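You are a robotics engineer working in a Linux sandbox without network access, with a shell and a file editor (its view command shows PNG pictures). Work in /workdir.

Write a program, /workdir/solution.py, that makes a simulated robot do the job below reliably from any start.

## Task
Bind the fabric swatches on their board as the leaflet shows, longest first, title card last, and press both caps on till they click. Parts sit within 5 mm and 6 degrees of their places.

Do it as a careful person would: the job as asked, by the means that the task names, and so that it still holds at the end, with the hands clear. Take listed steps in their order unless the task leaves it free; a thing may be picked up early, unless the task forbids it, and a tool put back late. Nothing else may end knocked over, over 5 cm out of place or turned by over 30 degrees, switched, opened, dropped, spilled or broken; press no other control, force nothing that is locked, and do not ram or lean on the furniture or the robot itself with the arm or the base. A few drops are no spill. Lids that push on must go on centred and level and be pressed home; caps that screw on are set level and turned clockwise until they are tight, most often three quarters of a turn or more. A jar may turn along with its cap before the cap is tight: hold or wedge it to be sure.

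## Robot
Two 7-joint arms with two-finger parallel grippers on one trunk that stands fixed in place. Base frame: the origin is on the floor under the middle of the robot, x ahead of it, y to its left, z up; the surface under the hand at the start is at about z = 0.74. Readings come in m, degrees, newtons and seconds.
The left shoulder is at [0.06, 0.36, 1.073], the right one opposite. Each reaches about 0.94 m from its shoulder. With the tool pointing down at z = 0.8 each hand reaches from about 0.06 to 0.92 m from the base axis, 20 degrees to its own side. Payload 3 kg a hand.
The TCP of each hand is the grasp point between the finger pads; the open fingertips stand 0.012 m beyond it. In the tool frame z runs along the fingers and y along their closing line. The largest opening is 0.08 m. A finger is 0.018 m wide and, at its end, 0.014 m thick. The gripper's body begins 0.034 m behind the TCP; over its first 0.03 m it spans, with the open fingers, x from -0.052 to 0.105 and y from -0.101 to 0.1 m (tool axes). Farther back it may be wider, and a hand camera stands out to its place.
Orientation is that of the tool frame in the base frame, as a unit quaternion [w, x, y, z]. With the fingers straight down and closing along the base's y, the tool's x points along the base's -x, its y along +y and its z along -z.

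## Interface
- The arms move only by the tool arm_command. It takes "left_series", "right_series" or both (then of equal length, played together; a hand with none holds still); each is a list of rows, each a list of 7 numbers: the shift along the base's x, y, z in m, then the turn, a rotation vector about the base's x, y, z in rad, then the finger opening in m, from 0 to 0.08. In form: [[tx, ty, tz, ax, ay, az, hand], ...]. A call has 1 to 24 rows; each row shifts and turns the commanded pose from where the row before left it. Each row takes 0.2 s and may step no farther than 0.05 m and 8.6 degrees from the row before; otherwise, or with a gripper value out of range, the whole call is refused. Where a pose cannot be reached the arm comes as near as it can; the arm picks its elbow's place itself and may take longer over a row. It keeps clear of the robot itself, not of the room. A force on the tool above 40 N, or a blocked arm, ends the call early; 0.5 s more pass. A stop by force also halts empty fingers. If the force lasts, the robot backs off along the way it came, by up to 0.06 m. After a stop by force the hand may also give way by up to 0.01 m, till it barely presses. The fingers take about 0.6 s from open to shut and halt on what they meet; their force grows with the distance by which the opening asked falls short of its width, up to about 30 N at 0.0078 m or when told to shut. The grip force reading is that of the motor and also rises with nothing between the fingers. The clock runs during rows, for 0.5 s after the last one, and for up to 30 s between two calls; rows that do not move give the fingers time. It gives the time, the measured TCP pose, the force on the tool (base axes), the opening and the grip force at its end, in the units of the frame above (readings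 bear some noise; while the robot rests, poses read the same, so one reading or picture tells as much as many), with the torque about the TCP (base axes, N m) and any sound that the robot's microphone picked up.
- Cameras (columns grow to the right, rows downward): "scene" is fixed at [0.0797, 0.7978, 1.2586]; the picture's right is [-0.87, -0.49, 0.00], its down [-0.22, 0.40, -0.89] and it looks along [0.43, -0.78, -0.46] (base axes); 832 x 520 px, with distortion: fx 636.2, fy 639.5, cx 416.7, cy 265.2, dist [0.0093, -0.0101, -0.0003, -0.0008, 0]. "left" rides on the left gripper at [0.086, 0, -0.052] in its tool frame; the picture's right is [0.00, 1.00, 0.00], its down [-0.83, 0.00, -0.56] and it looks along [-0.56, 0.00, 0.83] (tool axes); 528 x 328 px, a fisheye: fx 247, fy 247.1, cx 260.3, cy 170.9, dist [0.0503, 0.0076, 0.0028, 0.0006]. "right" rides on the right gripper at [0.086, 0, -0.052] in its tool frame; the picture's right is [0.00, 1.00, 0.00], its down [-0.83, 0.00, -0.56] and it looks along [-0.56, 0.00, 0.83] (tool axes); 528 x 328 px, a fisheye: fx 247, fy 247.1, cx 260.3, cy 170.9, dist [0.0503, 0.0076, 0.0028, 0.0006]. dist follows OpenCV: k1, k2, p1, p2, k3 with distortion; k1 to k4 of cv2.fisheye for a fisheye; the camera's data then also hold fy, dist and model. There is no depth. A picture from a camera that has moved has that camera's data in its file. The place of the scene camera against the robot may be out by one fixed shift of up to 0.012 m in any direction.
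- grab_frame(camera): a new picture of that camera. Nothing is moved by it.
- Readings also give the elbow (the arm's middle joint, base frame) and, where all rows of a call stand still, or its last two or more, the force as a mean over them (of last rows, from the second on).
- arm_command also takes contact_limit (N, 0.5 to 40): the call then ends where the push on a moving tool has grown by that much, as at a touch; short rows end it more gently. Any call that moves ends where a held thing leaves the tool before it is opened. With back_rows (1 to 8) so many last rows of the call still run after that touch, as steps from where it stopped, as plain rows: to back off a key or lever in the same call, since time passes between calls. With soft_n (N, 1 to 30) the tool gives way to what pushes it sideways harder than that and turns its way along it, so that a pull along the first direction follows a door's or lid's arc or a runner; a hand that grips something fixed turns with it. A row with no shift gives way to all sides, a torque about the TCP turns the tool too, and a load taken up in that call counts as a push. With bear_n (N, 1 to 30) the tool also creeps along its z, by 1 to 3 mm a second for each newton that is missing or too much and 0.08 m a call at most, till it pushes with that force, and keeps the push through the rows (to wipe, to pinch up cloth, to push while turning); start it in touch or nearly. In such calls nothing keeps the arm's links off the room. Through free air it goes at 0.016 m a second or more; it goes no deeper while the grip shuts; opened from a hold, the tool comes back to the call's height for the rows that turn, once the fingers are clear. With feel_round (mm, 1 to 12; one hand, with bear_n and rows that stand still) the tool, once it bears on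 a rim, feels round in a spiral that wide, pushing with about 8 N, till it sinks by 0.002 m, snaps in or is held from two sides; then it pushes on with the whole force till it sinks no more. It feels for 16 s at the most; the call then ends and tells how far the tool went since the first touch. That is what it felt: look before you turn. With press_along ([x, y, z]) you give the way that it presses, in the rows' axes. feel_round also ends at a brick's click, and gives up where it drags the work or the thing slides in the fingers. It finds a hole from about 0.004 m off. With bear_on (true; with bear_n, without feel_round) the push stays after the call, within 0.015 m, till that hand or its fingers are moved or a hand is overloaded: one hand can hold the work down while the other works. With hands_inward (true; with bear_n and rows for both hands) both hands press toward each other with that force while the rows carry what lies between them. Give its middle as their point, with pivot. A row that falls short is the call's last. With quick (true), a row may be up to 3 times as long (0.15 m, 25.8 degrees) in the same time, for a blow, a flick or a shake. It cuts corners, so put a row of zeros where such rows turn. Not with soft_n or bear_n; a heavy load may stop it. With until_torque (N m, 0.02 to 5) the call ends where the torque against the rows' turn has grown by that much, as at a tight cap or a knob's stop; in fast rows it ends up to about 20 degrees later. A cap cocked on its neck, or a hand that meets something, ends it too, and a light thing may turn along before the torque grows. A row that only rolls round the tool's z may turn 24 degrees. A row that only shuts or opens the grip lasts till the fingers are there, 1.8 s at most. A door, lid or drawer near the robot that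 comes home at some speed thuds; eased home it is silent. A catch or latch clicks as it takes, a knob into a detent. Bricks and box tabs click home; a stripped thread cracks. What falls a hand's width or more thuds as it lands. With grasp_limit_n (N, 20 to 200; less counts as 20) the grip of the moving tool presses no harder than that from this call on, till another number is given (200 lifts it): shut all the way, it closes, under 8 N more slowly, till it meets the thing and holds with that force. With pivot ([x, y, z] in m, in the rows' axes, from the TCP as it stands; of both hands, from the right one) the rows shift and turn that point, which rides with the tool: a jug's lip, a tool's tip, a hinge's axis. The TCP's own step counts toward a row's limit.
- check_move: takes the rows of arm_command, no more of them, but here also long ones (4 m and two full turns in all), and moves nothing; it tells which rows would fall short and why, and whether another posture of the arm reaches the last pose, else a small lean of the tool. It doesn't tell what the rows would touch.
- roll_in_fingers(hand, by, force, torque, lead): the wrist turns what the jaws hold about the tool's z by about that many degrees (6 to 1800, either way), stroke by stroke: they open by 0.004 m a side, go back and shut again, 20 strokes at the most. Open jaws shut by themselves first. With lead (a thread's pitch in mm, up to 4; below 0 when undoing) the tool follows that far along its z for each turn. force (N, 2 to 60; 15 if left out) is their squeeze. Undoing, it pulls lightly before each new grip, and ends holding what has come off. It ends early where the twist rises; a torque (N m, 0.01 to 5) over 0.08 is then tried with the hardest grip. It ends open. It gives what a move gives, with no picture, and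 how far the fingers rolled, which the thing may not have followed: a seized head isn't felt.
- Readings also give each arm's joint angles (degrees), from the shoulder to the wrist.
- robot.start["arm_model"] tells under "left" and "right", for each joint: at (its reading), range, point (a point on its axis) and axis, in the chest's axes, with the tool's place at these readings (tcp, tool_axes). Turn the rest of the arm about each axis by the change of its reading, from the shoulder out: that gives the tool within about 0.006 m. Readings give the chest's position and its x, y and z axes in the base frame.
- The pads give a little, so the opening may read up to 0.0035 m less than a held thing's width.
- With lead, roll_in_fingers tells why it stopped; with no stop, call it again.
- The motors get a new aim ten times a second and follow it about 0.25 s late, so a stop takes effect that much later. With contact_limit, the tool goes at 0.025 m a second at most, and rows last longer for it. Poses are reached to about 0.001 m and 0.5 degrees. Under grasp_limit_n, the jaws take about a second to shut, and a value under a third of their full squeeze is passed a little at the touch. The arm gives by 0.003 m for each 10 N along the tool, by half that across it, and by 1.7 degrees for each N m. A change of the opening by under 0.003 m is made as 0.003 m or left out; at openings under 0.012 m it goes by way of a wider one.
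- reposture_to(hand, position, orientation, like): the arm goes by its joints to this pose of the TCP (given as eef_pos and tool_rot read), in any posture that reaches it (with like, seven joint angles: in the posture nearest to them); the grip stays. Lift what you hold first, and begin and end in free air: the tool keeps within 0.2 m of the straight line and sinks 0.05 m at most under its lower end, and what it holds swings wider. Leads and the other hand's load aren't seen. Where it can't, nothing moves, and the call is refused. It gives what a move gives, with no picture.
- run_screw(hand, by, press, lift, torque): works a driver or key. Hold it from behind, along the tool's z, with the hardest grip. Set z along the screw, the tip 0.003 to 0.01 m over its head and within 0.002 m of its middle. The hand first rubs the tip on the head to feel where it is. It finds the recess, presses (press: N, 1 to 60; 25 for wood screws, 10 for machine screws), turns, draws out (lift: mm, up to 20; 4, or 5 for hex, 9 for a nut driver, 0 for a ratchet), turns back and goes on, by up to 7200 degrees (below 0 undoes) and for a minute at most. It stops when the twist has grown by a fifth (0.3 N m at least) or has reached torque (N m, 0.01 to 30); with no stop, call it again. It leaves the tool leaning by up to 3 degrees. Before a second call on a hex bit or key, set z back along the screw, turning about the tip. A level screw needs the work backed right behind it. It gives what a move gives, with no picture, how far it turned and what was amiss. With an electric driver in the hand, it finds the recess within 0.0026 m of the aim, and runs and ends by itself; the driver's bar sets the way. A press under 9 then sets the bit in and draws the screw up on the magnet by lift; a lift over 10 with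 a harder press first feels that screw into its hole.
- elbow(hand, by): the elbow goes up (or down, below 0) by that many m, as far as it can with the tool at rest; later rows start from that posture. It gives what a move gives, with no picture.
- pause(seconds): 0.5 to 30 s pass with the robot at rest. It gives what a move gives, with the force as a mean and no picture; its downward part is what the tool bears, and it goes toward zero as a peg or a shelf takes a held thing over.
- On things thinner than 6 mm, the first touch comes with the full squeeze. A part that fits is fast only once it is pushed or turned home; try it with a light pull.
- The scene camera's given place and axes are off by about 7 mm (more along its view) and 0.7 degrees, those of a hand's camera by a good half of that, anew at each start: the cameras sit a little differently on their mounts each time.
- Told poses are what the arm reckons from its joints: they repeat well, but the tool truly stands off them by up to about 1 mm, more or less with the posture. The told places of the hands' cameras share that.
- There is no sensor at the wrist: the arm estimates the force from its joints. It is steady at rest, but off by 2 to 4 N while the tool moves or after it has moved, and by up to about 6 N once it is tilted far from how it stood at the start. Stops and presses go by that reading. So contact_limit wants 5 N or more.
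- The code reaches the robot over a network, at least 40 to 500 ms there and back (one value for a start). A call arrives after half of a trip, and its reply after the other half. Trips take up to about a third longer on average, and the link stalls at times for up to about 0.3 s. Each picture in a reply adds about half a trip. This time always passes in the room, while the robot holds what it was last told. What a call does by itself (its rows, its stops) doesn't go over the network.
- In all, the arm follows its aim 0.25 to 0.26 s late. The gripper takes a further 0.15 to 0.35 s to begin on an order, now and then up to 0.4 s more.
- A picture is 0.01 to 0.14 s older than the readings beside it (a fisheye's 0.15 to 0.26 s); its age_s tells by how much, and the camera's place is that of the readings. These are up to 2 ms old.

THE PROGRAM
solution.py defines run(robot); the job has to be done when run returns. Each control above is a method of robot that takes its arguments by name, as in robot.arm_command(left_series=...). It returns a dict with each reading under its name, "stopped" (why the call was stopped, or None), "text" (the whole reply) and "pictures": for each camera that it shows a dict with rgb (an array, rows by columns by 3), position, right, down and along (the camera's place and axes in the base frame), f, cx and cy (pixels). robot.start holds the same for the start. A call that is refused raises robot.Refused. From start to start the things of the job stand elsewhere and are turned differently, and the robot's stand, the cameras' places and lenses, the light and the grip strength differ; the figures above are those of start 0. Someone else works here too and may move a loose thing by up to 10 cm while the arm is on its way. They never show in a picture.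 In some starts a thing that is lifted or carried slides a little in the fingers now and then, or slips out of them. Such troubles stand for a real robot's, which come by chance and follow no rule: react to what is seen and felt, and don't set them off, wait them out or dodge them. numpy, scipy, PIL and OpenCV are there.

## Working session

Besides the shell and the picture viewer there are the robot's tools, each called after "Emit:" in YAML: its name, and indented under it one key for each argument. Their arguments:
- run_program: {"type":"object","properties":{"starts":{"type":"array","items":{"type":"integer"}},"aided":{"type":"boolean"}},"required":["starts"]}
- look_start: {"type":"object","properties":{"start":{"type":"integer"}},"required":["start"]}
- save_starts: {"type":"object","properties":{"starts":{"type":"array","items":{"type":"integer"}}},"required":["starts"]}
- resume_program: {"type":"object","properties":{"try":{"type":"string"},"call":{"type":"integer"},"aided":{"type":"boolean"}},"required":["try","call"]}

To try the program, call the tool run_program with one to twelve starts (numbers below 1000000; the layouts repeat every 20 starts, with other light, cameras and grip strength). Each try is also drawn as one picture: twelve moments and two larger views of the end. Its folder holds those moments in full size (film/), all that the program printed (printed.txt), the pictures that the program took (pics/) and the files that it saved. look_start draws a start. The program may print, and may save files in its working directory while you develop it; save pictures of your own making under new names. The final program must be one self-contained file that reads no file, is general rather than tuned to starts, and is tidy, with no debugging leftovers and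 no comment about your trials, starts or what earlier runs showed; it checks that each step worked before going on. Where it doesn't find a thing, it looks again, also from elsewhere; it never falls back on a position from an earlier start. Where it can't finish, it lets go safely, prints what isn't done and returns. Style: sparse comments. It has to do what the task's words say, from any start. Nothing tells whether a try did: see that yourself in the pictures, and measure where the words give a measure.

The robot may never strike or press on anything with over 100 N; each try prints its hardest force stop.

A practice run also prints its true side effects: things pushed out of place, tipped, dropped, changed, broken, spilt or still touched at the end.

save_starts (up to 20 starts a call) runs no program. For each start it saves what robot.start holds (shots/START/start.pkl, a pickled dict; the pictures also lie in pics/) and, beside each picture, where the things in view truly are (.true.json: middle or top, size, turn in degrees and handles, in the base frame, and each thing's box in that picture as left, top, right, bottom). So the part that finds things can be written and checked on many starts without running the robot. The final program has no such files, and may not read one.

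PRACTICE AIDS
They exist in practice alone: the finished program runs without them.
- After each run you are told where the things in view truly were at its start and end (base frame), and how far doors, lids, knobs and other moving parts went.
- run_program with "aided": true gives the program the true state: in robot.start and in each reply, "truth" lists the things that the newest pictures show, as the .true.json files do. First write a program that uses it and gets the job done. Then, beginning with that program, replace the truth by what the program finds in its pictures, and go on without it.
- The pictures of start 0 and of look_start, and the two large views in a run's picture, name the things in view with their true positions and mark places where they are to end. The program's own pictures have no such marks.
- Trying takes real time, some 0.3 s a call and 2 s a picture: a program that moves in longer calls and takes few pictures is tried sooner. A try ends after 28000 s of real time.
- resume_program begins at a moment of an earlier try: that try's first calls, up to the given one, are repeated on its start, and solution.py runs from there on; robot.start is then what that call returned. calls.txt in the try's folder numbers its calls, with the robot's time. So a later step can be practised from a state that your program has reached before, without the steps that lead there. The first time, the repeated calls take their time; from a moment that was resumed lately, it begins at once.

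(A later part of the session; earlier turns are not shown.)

Emit:
run_program:
  starts: [50,51,52,53,54,55,56,57,58,59]
  aided: true

```text
start 50: the program ran to its end; ended at 574 s after 334 calls; force stops 0; side effects: none; picture: runs/025_start50/film.png
truly, at the start (base frame, m): swatch board middle [0.688, -0.037, 0.771], turned -98.0 degrees; fabric swatch middle [0.702, -0.224, 0.753], turned -93.0 degrees; fabric swatch middle [0.755, 0.237, 0.753], turned -96.0 degrees; fabric swatch middle [0.737, 0.064, 0.753], turned -96.0 degrees; fabric swatch middle [0.692, -0.397, 0.753], turned -93.0 degrees; fabric swatch middle [0.764, 0.324, 0.753], turned -96.0 degrees; fabric swatch middle [0.707, -0.137, 0.753], turned -93.0 degrees; fabric swatch middle [0.746, 0.151, 0.753], turned -96.0 degrees; title card middle [0.697, -0.311, 0.753], turned -93.0 degrees; brass cap middle [0.544, 0.028, 0.748], turned -126.0 degrees; brass cap middle [0.474, -0.083, 0.748], turned 64.0 degrees; card rest middle [0.7, -0.267, 0.745], turned -93.0 degrees; card rest middle [0.751, 0.194, 0.745], turned -96.0 degrees
truly, at the end (base frame, m): swatch board middle [0.694, -0.04, 0.771], turned -99.0 degrees; fabric swatch middle [0.69, -0.04, 0.754], turned -99.0 degrees; fabric swatch middle [0.698, -0.041, 0.759], turned -99.0 degrees; fabric swatch middle [0.705, -0.041, 0.764], turned -99.0 degrees; fabric swatch middle [0.713, -0.043, 0.769], turned -99.0 degrees; fabric swatch middle [0.719, -0.045, 0.774], turned -99.0 degrees; fabric swatch middle [0.728, -0.046, 0.779], turned -99.0 degrees; fabric swatch middle [0.734, -0.047, 0.784], turned -99.0 degrees; title card middle [0.742, -0.048, 0.789], turned -99.0 degrees; brass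 cap middle [0.763, -0.035, 0.8], turned -122.0 degrees; brass cap middle [0.758, -0.066, 0.8], turned 101.0 degrees; card rest middle [0.7, -0.267, 0.745], turned -93.0 degrees; card rest middle [0.751, 0.194, 0.745], turned -96.0 degrees; folded bib middle [0.55, -0.83, 0.748], turned 3.0 degrees; mitten pack middle [0.69, -0.83, 0.748], turned -4.0 degrees
Done: all cards are bound and both caps are on.

start 51: the program ran to its end; ended at 402 s after 281 calls; force stops 0; side effects: none; picture: runs/025_start51/film.png
truly, at the start (base frame, m): swatch board middle [0.637, 0.1, 0.771], turned -58.0 degrees; fabric swatch middle [0.715, -0.138, 0.753], turned -101.0 degrees; fabric swatch middle [0.599, 0.421, 0.753], turned -81.0 degrees; fabric swatch middle [0.628, 0.249, 0.753], turned -81.0 degrees; fabric swatch middle [0.681, -0.308, 0.753], turned -101.0 degrees; fabric swatch middle [0.585, 0.507, 0.753], turned -81.0 degrees; fabric swatch middle [0.732, -0.052, 0.753], turned -101.0 degrees; fabric swatch middle [0.614, 0.335, 0.753], turned -81.0 degrees; title card middle [0.698, -0.223, 0.753], turned -101.0 degrees; brass cap middle [0.467, 0.18, 0.748], turned 75.0 degrees; brass cap middle [0.48, 0.027, 0.748], turned -17.0 degrees; card rest middle [0.606, 0.378, 0.745], turned -81.0 degrees; card rest middle [0.707, -0.18, 0.745], turned -101.0 degrees
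truly, at the end (base frame, m): swatch board middle [0.638, 0.101, 0.771], turned -58.0 degrees; fabric swatch middle [0.636, 0.098, 0.754], turned -58.0 degrees; fabric swatch middle [0.641, 0.102, 0.759], turned -58.0 degrees; fabric swatch middle [0.648, 0.107, 0.764], turned -58.0 degrees; fabric swatch middle [0.654, 0.11, 0.769], turned -58.0 degrees; fabric swatch middle [0.66, 0.114, 0.774], turned -57.0 degrees; fabric swatch middle [0.667, 0.118, 0.779], turned -57.0 degrees; fabric swatch middle [0.673, 0.122, 0.784], turned -57.0 degrees; title card middle [0.68, 0.126, 0.789], turned -58.0 degrees; brass cap middle [0.687, 0.15, 0.8], turned 46.0 degrees; brass cap middle [0.704, 0.123, 0.8], turned -19.0 degrees; card rest middle [0.606, 0.378, 0.745], turned -81.0 degrees; mitten pack middle [0.64, -0.68, 0.748], turned -4.0 degrees; folded bib middle [0.5, -0.68, 0.748], turned 3.0 degrees; card rest middle [0.707, -0.18, 0.745], turned -101.0 degrees; teal mailer left inner wall middle [0.538, -0.786, 0.741], turned to 0.0 degrees (shut 90.0, open 0.0)
truly, parts that move: teal mailer left inner wall turns from 90 (shut) to 0 (open) degrees: 0 at the start, 0 to 0 on the way, 0 at the end; teal mailer left wall top turns from 90 (shut) to 0 (open) degrees: 0 at the start, 0 to 0 on the way, 0 at the end
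Done: all cards are bound and both caps are on.

start 52: the program ran to its end; ended at 578 s after 347 calls; force stops 0; side effects: none; picture: runs/025_start52/film.png
truly, at the start (base frame, m): swatch board middle [0.737, 0.052, 0.771], turned 85.0 degrees; fabric swatch middle [0.724, -0.131, 0.753], turned -90.0 degrees; fabric swatch middle [0.703, 0.33, 0.753], turned -101.0 degrees; fabric swatch middle [0.669, 0.159, 0.753], turned -101.0 degrees; fabric swatch middle [0.724, -0.305, 0.753], turned -90.0 degrees; fabric swatch middle [0.72, 0.415, 0.753], turned -101.0 degrees; fabric swatch middle [0.724, -0.044, 0.753], turned -90.0 degrees; fabric swatch middle [0.686, 0.245, 0.753], turned -101.0 degrees; title card middle [0.724, -0.218, 0.753], turned -90.0 degrees; brass cap middle [0.52, 0.287, 0.748], turned 109.0 degrees; brass cap middle [0.606, -0.048, 0.748], turned -140.0 degrees; card rest middle [0.724, -0.174, 0.745], turned -90.0 degrees; card rest middle [0.695, 0.287, 0.745], turned -101.0 degrees
truly, at the end (base frame, m): swatch board middle [0.739, 0.051, 0.771], turned 86.0 degrees; fabric swatch middle [0.743, 0.05, 0.754], turned 85.0 degrees; fabric swatch middle [0.734, 0.05, 0.759], turned 85.0 degrees; fabric swatch middle [0.727, 0.053, 0.764], turned 88.0 degrees; fabric swatch middle [0.72, 0.053, 0.769], turned 86.0 degrees; fabric swatch middle [0.712, 0.052, 0.774], turned 85.0 degrees; fabric swatch middle [0.704, 0.054, 0.779], turned 86.0 degrees; fabric swatch middle [0.697, 0.054, 0.784], turned 85.0 degrees; title card middle [0.69, 0.055, 0.789], turned 85.0 degrees; brass cap middle [0.673, 0.072, 0.8], turned 114.0 degrees; brass cap middle [0.67, 0.04, 0.8], turned -116.0 degrees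; card rest middle [0.695, 0.287, 0.745], turned -101.0 degrees; mitten pack middle [0.64, -0.73, 0.748], turned -4.0 degrees; folded bib middle [0.5, -0.73, 0.748], turned 3.0 degrees; card rest middle [0.724, -0.174, 0.745], turned -90.0 degrees; teal mailer left inner wall middle [0.538, -0.836, 0.741], turned to 0.0 degrees (shut 90.0, open 0.0)
truly, parts that move: teal mailer left inner wall turns from 90 (shut) to 0 (open) degrees: 0 at the start, 0 to 0 on the way, 0 at the end
Done: all cards are bound and both caps are on.

start 53: the program ran to its end; ended at 483 s after 338 calls; force stops 0; side effects: none; picture: runs/025_start53/film.png
truly, at the start (base frame, m): swatch board middle [0.499, 0.04, 0.771], turned -89.0 degrees; fabric swatch middle [0.7, -0.134, 0.753], turned -72.0 degrees; fabric swatch middle [0.745, 0.269, 0.753], turned -94.0 degrees; fabric swatch middle [0.731, 0.095, 0.753], turned -94.0 degrees; fabric swatch middle [0.755, -0.3, 0.753], turned -72.0 degrees; fabric swatch middle [0.752, 0.356, 0.753], turned -94.0 degrees; fabric swatch middle [0.672, -0.052, 0.753], turned -72.0 degrees; fabric swatch middle [0.738, 0.182, 0.753], turned -94.0 degrees; title card middle [0.727, -0.217, 0.753], turned -72.0 degrees; brass cap middle [0.611, 0.222, 0.748], turned -157.0 degrees; brass cap middle [0.517, -0.141, 0.748], turned 136.0 degrees; card rest middle [0.742, 0.226, 0.745], turned -94.0 degrees; card rest middle [0.713, -0.176, 0.745], turned -72.0 degrees
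truly, at the end (base frame, m): swatch board middle [0.5, 0.04, 0.771], turned -89.0 degrees; fabric swatch middle [0.497, 0.038, 0.754], turned -88.0 degrees; fabric swatch middle [0.504, 0.04, 0.759], turned -89.0 degrees; fabric swatch middle [0.513, 0.04, 0.764], turned -89.0 degrees; fabric swatch middle [0.519, 0.041, 0.769], turned -89.0 degrees; fabric swatch middle [0.527, 0.041, 0.774], turned -89.0 degrees; fabric swatch middle [0.535, 0.041, 0.779], turned -89.0 degrees; fabric swatch middle [0.542, 0.041, 0.784], turned -89.0 degrees; title card middle [0.549, 0.041, 0.789], turned -87.0 degrees; brass cap middle [0.568, 0.057, 0.8], turned 158.0 degrees; brass cap middle [0.568, 0.025, 0.8], turned -176.0 degrees; card rest middle [0.742, 0.226, 0.745], turned -94.0 degrees; card rest middle [0.714, -0.18, 0.745], turned -71.0 degrees; folded bib middle [0.55, -0.78, 0.748], turned 3.0 degrees; mitten pack middle [0.69, -0.78, 0.748], turned -4.0 degrees
Done: all cards are bound and both caps are on.

start 54: the program ran to its end; ended at 418 s after 308 calls; force stops 0; side effects: none; picture: runs/025_start54/film.png
truly, at the start (base frame, m): swatch board middle [0.591, 0.006, 0.771], turned -74.0 degrees; fabric swatch middle [0.675, -0.202, 0.753], turned -90.0 degrees; fabric swatch middle [0.675, 0.309, 0.753], turned -90.0 degrees; fabric swatch middle [0.676, 0.135, 0.753], turned -90.0 degrees; fabric swatch middle [0.675, -0.376, 0.753], turned -90.0 degrees; fabric swatch middle [0.675, 0.396, 0.753], turned -90.0 degrees; fabric swatch middle [0.675, -0.115, 0.753], turned -90.0 degrees; fabric swatch middle [0.676, 0.222, 0.753], turned -90.0 degrees; title card middle [0.675, -0.289, 0.753], turned -90.0 degrees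; brass cap middle [0.557, 0.192, 0.748], turned -175.0 degrees; brass cap middle [0.495, -0.421, 0.748], turned -3.0 degrees; card rest middle [0.675, -0.246, 0.745], turned -90.0 degrees; card rest middle [0.675, 0.266, 0.745], turned -90.0 degrees; folded bib middle [0.5, -0.78, 0.748], turned 3.0 degrees
truly, at the end (base frame, m): swatch board middle [0.592, 0.007, 0.771], turned -74.0 degrees; fabric swatch middle [0.589, 0.006, 0.754], turned -74.0 degrees; fabric swatch middle [0.596, 0.008, 0.759], turned -74.0 degrees; fabric swatch middle [0.603, 0.01, 0.764], turned -74.0 degrees; fabric swatch middle [0.61, 0.011, 0.769], turned -74.0 degrees; fabric swatch middle [0.617, 0.014, 0.774], turned -74.0 degrees; fabric swatch middle [0.625, 0.016, 0.779], turned -74.0 degrees; fabric swatch middle [0.631, 0.018, 0.784], turned -74.0 degrees; title card middle [0.639, 0.02, 0.789], turned -74.0 degrees; brass cap middle [0.652, 0.041, 0.8], turned 164.0 degrees; brass cap middle [0.661, 0.01, 0.8], turned 39.0 degrees; card rest middle [0.676, 0.266, 0.745], turned -90.0 degrees; card rest middle [0.675, -0.246, 0.745], turned -90.0 degrees; mitten pack middle [0.64, -0.78, 0.748], turned -4.0 degrees; folded bib middle [0.5, -0.78, 0.748], turned 3.0 degrees
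truly, parts that move: teal mailer left inner wall turns from 90 (shut) to 0 (open) degrees: 0 at the start, 0 to 0 on the way, 0 at the end
Done: all cards are bound and both caps are on.

start 55: the program ran to its end; ended at 490 s after 309 calls; force stops 0; side effects: none; picture: runs/025_start55/film.png
truly, at the start (base frame, m): swatch board middle [0.694, 0.103, 0.771], turned 95.0 degrees; fabric swatch middle [0.611, -0.097, 0.753], turned -77.0 degrees; fabric swatch middle [0.802, 0.391, 0.753], turned -87.0 degrees; fabric swatch middle [0.81, 0.217, 0.753], turned -87.0 degrees; fabric swatch middle [0.65, -0.267, 0.753], turned -77.0 degrees; fabric swatch middle [0.799, 0.478, 0.753], turned -87.0 degrees; fabric swatch middle [0.592, -0.012, 0.753], turned -77.0 degrees; fabric swatch middle [0.806, 0.304, 0.753], turned -87.0 degrees; title card middle [0.631, -0.182, 0.753], turned -77.0 degrees; brass cap middle [0.536, 0.116, 0.748], turned 67.0 degrees; brass cap middle [0.554, 0.161, 0.748], turned 65.0 degrees; card rest middle [0.621, -0.139, 0.745], turned -77.0 degrees
truly, at the end (base frame, m): swatch board middle [0.693, 0.103, 0.771], turned 95.0 degrees; fabric swatch middle [0.697, 0.103, 0.754], turned 96.0 degrees; fabric swatch middle [0.689, 0.103, 0.759], turned 95.0 degrees; fabric swatch middle [0.681, 0.102, 0.764], turned 96.0 degrees; fabric swatch middle [0.674, 0.101, 0.769], turned 96.0 degrees; fabric swatch middle [0.666, 0.102, 0.774], turned 96.0 degrees; fabric swatch middle [0.66, 0.099, 0.779], turned 95.0 degrees; fabric swatch middle [0.651, 0.1, 0.784], turned 96.0 degrees; title card middle [0.644, 0.098, 0.789], turned 95.0 degrees; brass cap middle [0.627, 0.08, 0.8], turned 52.0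 degrees; brass cap middle [0.624, 0.112, 0.8], turned 22.0 degrees; folded bib middle [0.55, -0.68, 0.748], turned 3.0 degrees; card rest middle [0.804, 0.348, 0.745], turned -87.0 degrees; mitten pack middle [0.69, -0.68, 0.748], turned -4.0 degrees; card rest middle [0.621, -0.139, 0.745], turned -77.0 degrees; teal mailer left inner wall middle [0.588, -0.786, 0.741], turned to 0.0 degrees (shut 90.0, open 0.0)
truly, parts that move: teal mailer left inner wall turns from 90 (shut) to 0 (open) degrees: 0 at the start, 0 to 0 on the way, 0 at the end; teal mailer left wall top turns from 90 (shut) to 0 (open) degrees: 0 at the start, 0 to 0 on the way, 0 at the end
Done: all cards are bound and both caps are on.

start 56: the program ran to its end; ended at 512 s after 310 calls; force stops 0; side effects: none; picture: runs/025_start56/film.png
truly, at the start (base frame, m): swatch board middle [0.715, 0.007, 0.771], turned -90.0 degrees; fabric swatch middle [0.606, -0.2, 0.753], turned -81.0 degrees; fabric swatch middle [0.596, 0.276, 0.753], turned -71.0 degrees; fabric swatch middle [0.652, 0.112, 0.753], turned -71.0 degrees; fabric swatch middle [0.633, -0.371, 0.753], turned -81.0 degrees; fabric swatch middle [0.568, 0.359, 0.753], turned -71.0 degrees; fabric swatch middle [0.592, -0.114, 0.753], turned -81.0 degrees; fabric swatch middle [0.624, 0.194, 0.753], turned -71.0 degrees; title card middle [0.62, -0.285, 0.753], turned -81.0 degrees; brass cap middle [0.56, -0.04, 0.748], turned 34.0 degrees; brass cap middle [0.772, -0.108, 0.748], turned 118.0 degrees; card rest middle [0.613, -0.243, 0.745], turned -81.0 degrees; card rest middle [0.61, 0.235, 0.745], turned -71.0 degrees; swatch leaflet middle [1.001, -0.101, 0.873], turned -86.0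 degrees
truly, at the end (base frame, m): swatch board middle [0.717, 0.007, 0.771], turned -89.0 degrees; fabric swatch middle [0.714, 0.007, 0.754], turned -89.0 degrees; fabric swatch middle [0.721, 0.008, 0.759], turned -90.0 degrees; fabric swatch middle [0.728, 0.007, 0.764], turned -89.0 degrees; fabric swatch middle [0.736, 0.007, 0.769], turned -89.0 degrees; fabric swatch middle [0.743, 0.007, 0.774], turned -89.0 degrees; fabric swatch middle [0.751, 0.007, 0.779], turned -89.0 degrees; fabric swatch middle [0.758, 0.007, 0.784], turned -89.0 degrees; title card middle [0.766, 0.007, 0.789], turned -89.0 degrees; brass cap middle [0.785, -0.008, 0.8], turned 7.0 degrees; brass cap middle [0.784, 0.024, 0.8], turned 116.0 degrees; card rest middle [0.613, -0.243, 0.745], turned -81.0 degrees; card rest middle [0.61, 0.235, 0.745], turned -71.0 degrees; folded bib middle [0.55, -0.78, 0.748], turned 3.0 degrees
Done: all cards are bound and both caps are on.

start 57: the program ran to its end; ended at 406 s after 278 calls; force stops 0; side effects: none; picture: runs/025_start57/film.png
truly, at the start (base frame, m): swatch board middle [0.661, -0.006, 0.771], turned -86.0 degrees; fabric swatch middle [0.623, -0.217, 0.753], turned -75.0 degrees; fabric swatch middle [0.681, 0.306, 0.753], turned -94.0 degrees; fabric swatch middle [0.669, 0.132, 0.753], turned -94.0 degrees; fabric swatch middle [0.667, -0.385, 0.753], turned -75.0 degrees; fabric swatch middle [0.687, 0.392, 0.753], turned -94.0 degrees; fabric swatch middle [0.601, -0.132, 0.753], turned -75.0 degrees; fabric swatch middle [0.675, 0.219, 0.753], turned -94.0 degrees; title card middle [0.645, -0.301, 0.753], turned -75.0 degrees; brass cap middle [0.56, 0.331, 0.748], turned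 -123.0 degrees; brass cap middle [0.525, -0.009, 0.748], turned -14.0 degrees; card rest middle [0.678, 0.262, 0.745], turned -94.0 degrees; card rest middle [0.634, -0.259, 0.745], turned -75.0 degrees; swatch leaflet middle [0.884, -0.031, 0.873], turned -93.0 degrees
truly, at the end (base frame, m): swatch board middle [0.662, -0.006, 0.771], turned -86.0 degrees; fabric swatch middle [0.659, -0.006, 0.754], turned -86.0 degrees; fabric swatch middle [0.665, -0.006, 0.759], turned -86.0 degrees; fabric swatch middle [0.674, -0.005, 0.764], turned -86.0 degrees; fabric swatch middle [0.681, -0.005, 0.769], turned -86.0 degrees; fabric swatch middle [0.688, -0.004, 0.774], turned -86.0 degrees; fabric swatch middle [0.696, -0.004, 0.779], turned -86.0 degrees; fabric swatch middle [0.704, -0.003, 0.784], turned -87.0 degrees; title card middle [0.711, -0.003, 0.789], turned -87.0 degrees; brass cap middle [0.73, -0.017, 0.8], turned 165.0 degrees; brass cap middle [0.728, 0.015, 0.8], turned 17.0 degrees; card rest middle [0.634, -0.259, 0.745], turned -75.0 degrees; card rest middle [0.678, 0.262, 0.745], turned -94.0 degrees; mitten pack middle [0.59, -0.78, 0.748], turned -4.0 degrees; folded bib middle [0.45, -0.78, 0.748], turned 3.0 degrees
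Done: all cards are bound and both caps are on.

start 58: the program ran to its end; ended at 418 s after 282 calls; force stops 0; side effects: none; picture: runs/025_start58/film.png
truly, at the start (base frame, m): swatch board middle [0.693, -0.036, 0.771], turned -69.0 degrees; fabric swatch middle [0.72, -0.241, 0.753], turned -101.0 degrees; fabric swatch middle [0.664, 0.276, 0.753], turned -87.0 degrees; fabric swatch middle [0.673, 0.102, 0.753], turned -87.0 degrees; fabric swatch middle [0.687, -0.412, 0.753], turned -101.0 degrees; fabric swatch middle [0.659, 0.363, 0.753], turned -87.0 degrees; fabric swatch middle [0.737, -0.156, 0.753], turned -101.0 degrees; fabric swatch middle [0.668, 0.189, 0.753], turned -87.0 degrees; title card middle [0.704, -0.327, 0.753], turned -101.0 degrees; brass cap middle [0.52, -0.151, 0.748], turned -152.0 degrees; brass cap middle [0.514, -0.075, 0.748], turned 16.0 degrees; card rest middle [0.666, 0.232, 0.745], turned -87.0 degrees; card rest middle [0.712, -0.284, 0.745], turned -101.0 degrees
truly, at the end (base frame, m): swatch board middle [0.695, -0.034, 0.771], turned -69.0 degrees; fabric swatch middle [0.692, -0.035, 0.754], turned -69.0 degrees; fabric swatch middle [0.699, -0.032, 0.759], turned -69.0 degrees; fabric swatch middle [0.705, -0.03, 0.764], turned -69.0 degrees; fabric swatch middle [0.712, -0.028, 0.769], turned -69.0 degrees; fabric swatch middle [0.72, -0.025, 0.774], turned -68.0 degrees; fabric swatch middle [0.727, -0.021, 0.779], turned -69.0 degrees; fabric swatch middle [0.734, -0.018, 0.784], turned -69.0 degrees; title card middle [0.741, -0.015, 0.789], turned -69.0 degrees; brass cap middle [0.764, -0.024, 0.8], turned -156.0 degrees; brass cap middle [0.752, 0.005, 0.8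], turned 4.0 degrees; card rest middle [0.712, -0.284, 0.745], turned -101.0 degrees; card rest middle [0.666, 0.232, 0.745], turned -87.0 degrees; mitten pack middle [0.64, -0.78, 0.748], turned -4.0 degrees; folded bib middle [0.5, -0.78, 0.748], turned 3.0 degrees
Done: all cards are bound and both caps are on.

start 59: the program ran to its end; ended at 520 s after 322 calls; force stops 0; side effects: none; picture: runs/025_start59/film.png
truly, at the start (base frame, m): swatch board middle [0.665, 0.14, 0.771], turned -99.0 degrees; fabric swatch middle [0.73, -0.114, 0.753], turned -77.0 degrees; fabric swatch middle [0.677, 0.416, 0.753], turned -89.0 degrees; fabric swatch middle [0.679, 0.242, 0.753], turned -89.0 degrees; fabric swatch middle [0.77, -0.284, 0.753], turned -77.0 degrees; fabric swatch middle [0.676, 0.503, 0.753], turned -89.0 degrees; fabric swatch middle [0.71, -0.03, 0.753], turned -77.0 degrees; fabric swatch middle [0.678, 0.329, 0.753], turned -89.0 degrees; title card middle [0.75, -0.199, 0.753], turned -77.0 degrees; brass cap middle [0.819, 0.089, 0.748], turned 36.0 degrees; brass cap middle [0.543, -0.013, 0.748], turned 119.0 degrees; card rest middle [0.678, 0.372, 0.745], turned -89.0 degrees; card rest middle [0.74, -0.157, 0.745], turned -77.0 degrees
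truly, at the end (base frame, m): swatch board middle [0.665, 0.143, 0.771], turned -98.0 degrees; fabric swatch middle [0.662, 0.143, 0.754], turned -98.0 degrees; fabric swatch middle [0.669, 0.143, 0.759], turned -98.0 degrees; fabric swatch middle [0.677, 0.144, 0.764], turned -99.0 degrees; fabric swatch middle [0.684, 0.141, 0.769], turned -97.0 degrees; fabric swatch middle [0.691, 0.139, 0.774], turned -97.0 degrees; fabric swatch middle [0.699, 0.138, 0.779], turned -98.0 degrees; fabric swatch middle [0.706, 0.137, 0.784], turned -98.0 degrees; title card middle [0.714, 0.136, 0.789], turned -98.0 degrees; brass cap middle [0.734, 0.15, 0.8], turned -135.0 degrees; brass cap middle [0.73, 0.118, 0.8], turned 158.0 degrees; card rest middle [0.678, 0.372, 0.745], turned -89.0 degrees; folded bib middle [0.6, -0.68, 0.748], turned 3.0 degrees; mitten pack middle [0.74, -0.68, 0.748], turned -4.0 degrees; card rest middle [0.74, -0.157, 0.745], turned -77.0 degrees; teal mailer left inner wall middle [0.638, -0.786, 0.741], turned to 0.0 degrees (shut 90.0, open 0.0)
truly, parts that move: teal mailer left inner wall turns from 90 (shut) to 0 (open) degrees: 0 at the start, 0 to 0 on the way, 0 at the end; teal mailer left wall top turns from 90 (shut) to 0 (open) degrees: 0 at the start, 0 to 0 on the way, 0 at the end
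Done: all cards are bound and both caps are on.
```

```bash
cd /workdir; python dev/rep.py 025; cat /tmp/t15.py; cat /tmp/t16.py
```

```text
025_start50 Done: all cards are bound and both caps are on. str=2 capmiss=5
     END cards ok caps [(0.8, 0), (0.8, 0)] board moved 7
025_start51 Done: all cards are bound and both caps are on. 
     END cards ok caps [(0.8, 0), (0.8, 0)] board moved 1
025_start52 Done: all cards are bound and both caps are on. touch7=1
     END cards ok caps [(0.8, 0), (0.8, 0)] board moved 2
025_start53 Done: all cards are bound and both caps are on. slip=1 homeF=2 seekC=2 pickF=1 capF=1
     END cards ok caps [(0.8, 0), (0.8, 0)] board moved 1
025_start54 Done: all cards are bound and both caps are on. exF=1
     END cards ok caps [(0.8, 0), (0.8, 0)] board moved 1
025_start55 Done: all cards are bound and both caps are on. held=1 put=1 homeF=1 seekC=1
     END cards ok caps [(0.8, 0), (0.8, 0)] board moved 1
025_start56 Done: all cards are bound and both caps are on. str=1
     END cards ok caps [(0.8, 0), (0.8, 0)] board moved 2
025_start57 Done: all cards are bound and both caps are on. 
     END cards ok caps [(0.8, 0), (0.8, 0)] board moved 1
025_start58 Done: all cards are bound and both caps are on. 
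     END cards ok caps [(0.8, 0), (0.8, 0)] board moved 3
025_start59 Done: all cards are bound and both caps are on. held=1 put=1 homeF=1 seekC=1
     END cards ok caps [(0.8, 0), (0.8, 0)] board moved 3
import sys,re; sys.path.insert(0,'/workdir/dev')
from util import *
for pat in sys.argv[1:]:
  for r in sorted(glob.glob(f'/workdir/runs/{pat}_start*')):
    L=open(r+'/log.txt').read().split('\n'); caps=False; capped=0; board=None; first=True
    for i,l in enumerate(L):
        caps|=l.startswith('EXAMINE_CAP')
        if l.startswith('SET_CAP True'): capped+=1
        if l.startswith('PICK_CAP True'): first=True
        m=re.match(r'  board \(\[([-\d.]+), ([-\d.]+), 802.0\], ([-\d.]+), ([-\d.]+)',l)
        if m: board=[float(x) for x in m.groups()]
        if caps and "'contact_limit': 7}" in l:
            f=[x for x in L[i-3:i] if 'look' in x]
            if not f: continue
            v=lv(r+'/'+f[-1].split()[1]); 
            C=[t for t in v.truth if 'cap' in t['name']]; B=[t for t in v.truth if 'board' in t['name']]
            if not C or not B: continue
            c=min(C,key=lambda t:np.linalg.norm(t['centre']-v.tcp)); b=B[0]; F=turn(b['yaw']+90)
            post=np.array(b['centre'])+F[:,0]*(BOARD_L/2-BOARD_END)+F[:,1]*0.016*(1-2*capped)
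            hd=heading(v.axes[:,1])+90; H=turn(hd)
            est=np.array([board[0],board[1],802])*MM+turn(board[2])[:,1]*board[3]/2*MM*(1-2*capped)
            rg=[x for x in L[i-2:i] if 'REGARD' in x][-1]
            rr=lambda x: np.round(np.asarray(x)[:2]*1000,1).tolist()
            print(r[-11:],v.data['cam'][0],'1st' if first else '   ',capped,'MISS' if 'STOP' in l else 'ok  ','hd %4.0f ln %3.0f'%(wrap(hd),lean_of(v.axes)),'hold',rg.split('CAP')[1],'true',np.round((c['centre']-v.tcp)@H*1000,1).tolist(),'tilt',c['tilt'],'post err',rr((est-post)@H),'cap-post',rr((c['centre']-post)@H))
            first=False
import sys,re; sys.path.insert(0,'/workdir/dev')
from util import *
rr=lambda x: '[%5.1f %5.1f %5.1f]'%tuple(np.asarray(x)*1000)
for pat in sys.argv[1:]:
  for r in sorted(glob.glob(f'/workdir/runs/{pat}_start*')):
    L=open(r+'/log.txt').read().split('\n')
    for i,l in enumerate(L):
        if not l.startswith('PICK_CAP True'): continue
        fs=[x.split()[1] for x in L[i-12:i] if 'look' in x][-3:]
        V=[lv(r+'/'+f) for f in fs]
        tc=[np.array(min([t for t in v.truth if 'cap' in t['name']],key=lambda t:np.linalg.norm(t['centre']-V[2].tcp))['centre']) for v in V]
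        H=turn(heading(V[2].axes[:,1])+90)
        c=Cap(at_height(tc[0],0.748),turn(0))
        a=fit_cap(V[:1],c); b=fit_cap(V[1:2],c); ab=fit_cap(V[:2],a); g=fit_cap(V[2:],ab.moved(at_height(ab.place,0.748)))
        print(r[-11:],V[0].data['cam'][0],'hd %4.0f'%wrap(heading(H[:,0])),'v1',rr((a.place-c.place)@H),'v2',rr((b.place-c.place)@H),'tri',rr((ab.place-c.place)@H),'grip',rr((g.place-at_height(tc[2],0.748))@H),'true hold',rr((tc[2]-V[2].tcp)@H),'moved',rr((tc[2]-tc[0])@H))
```

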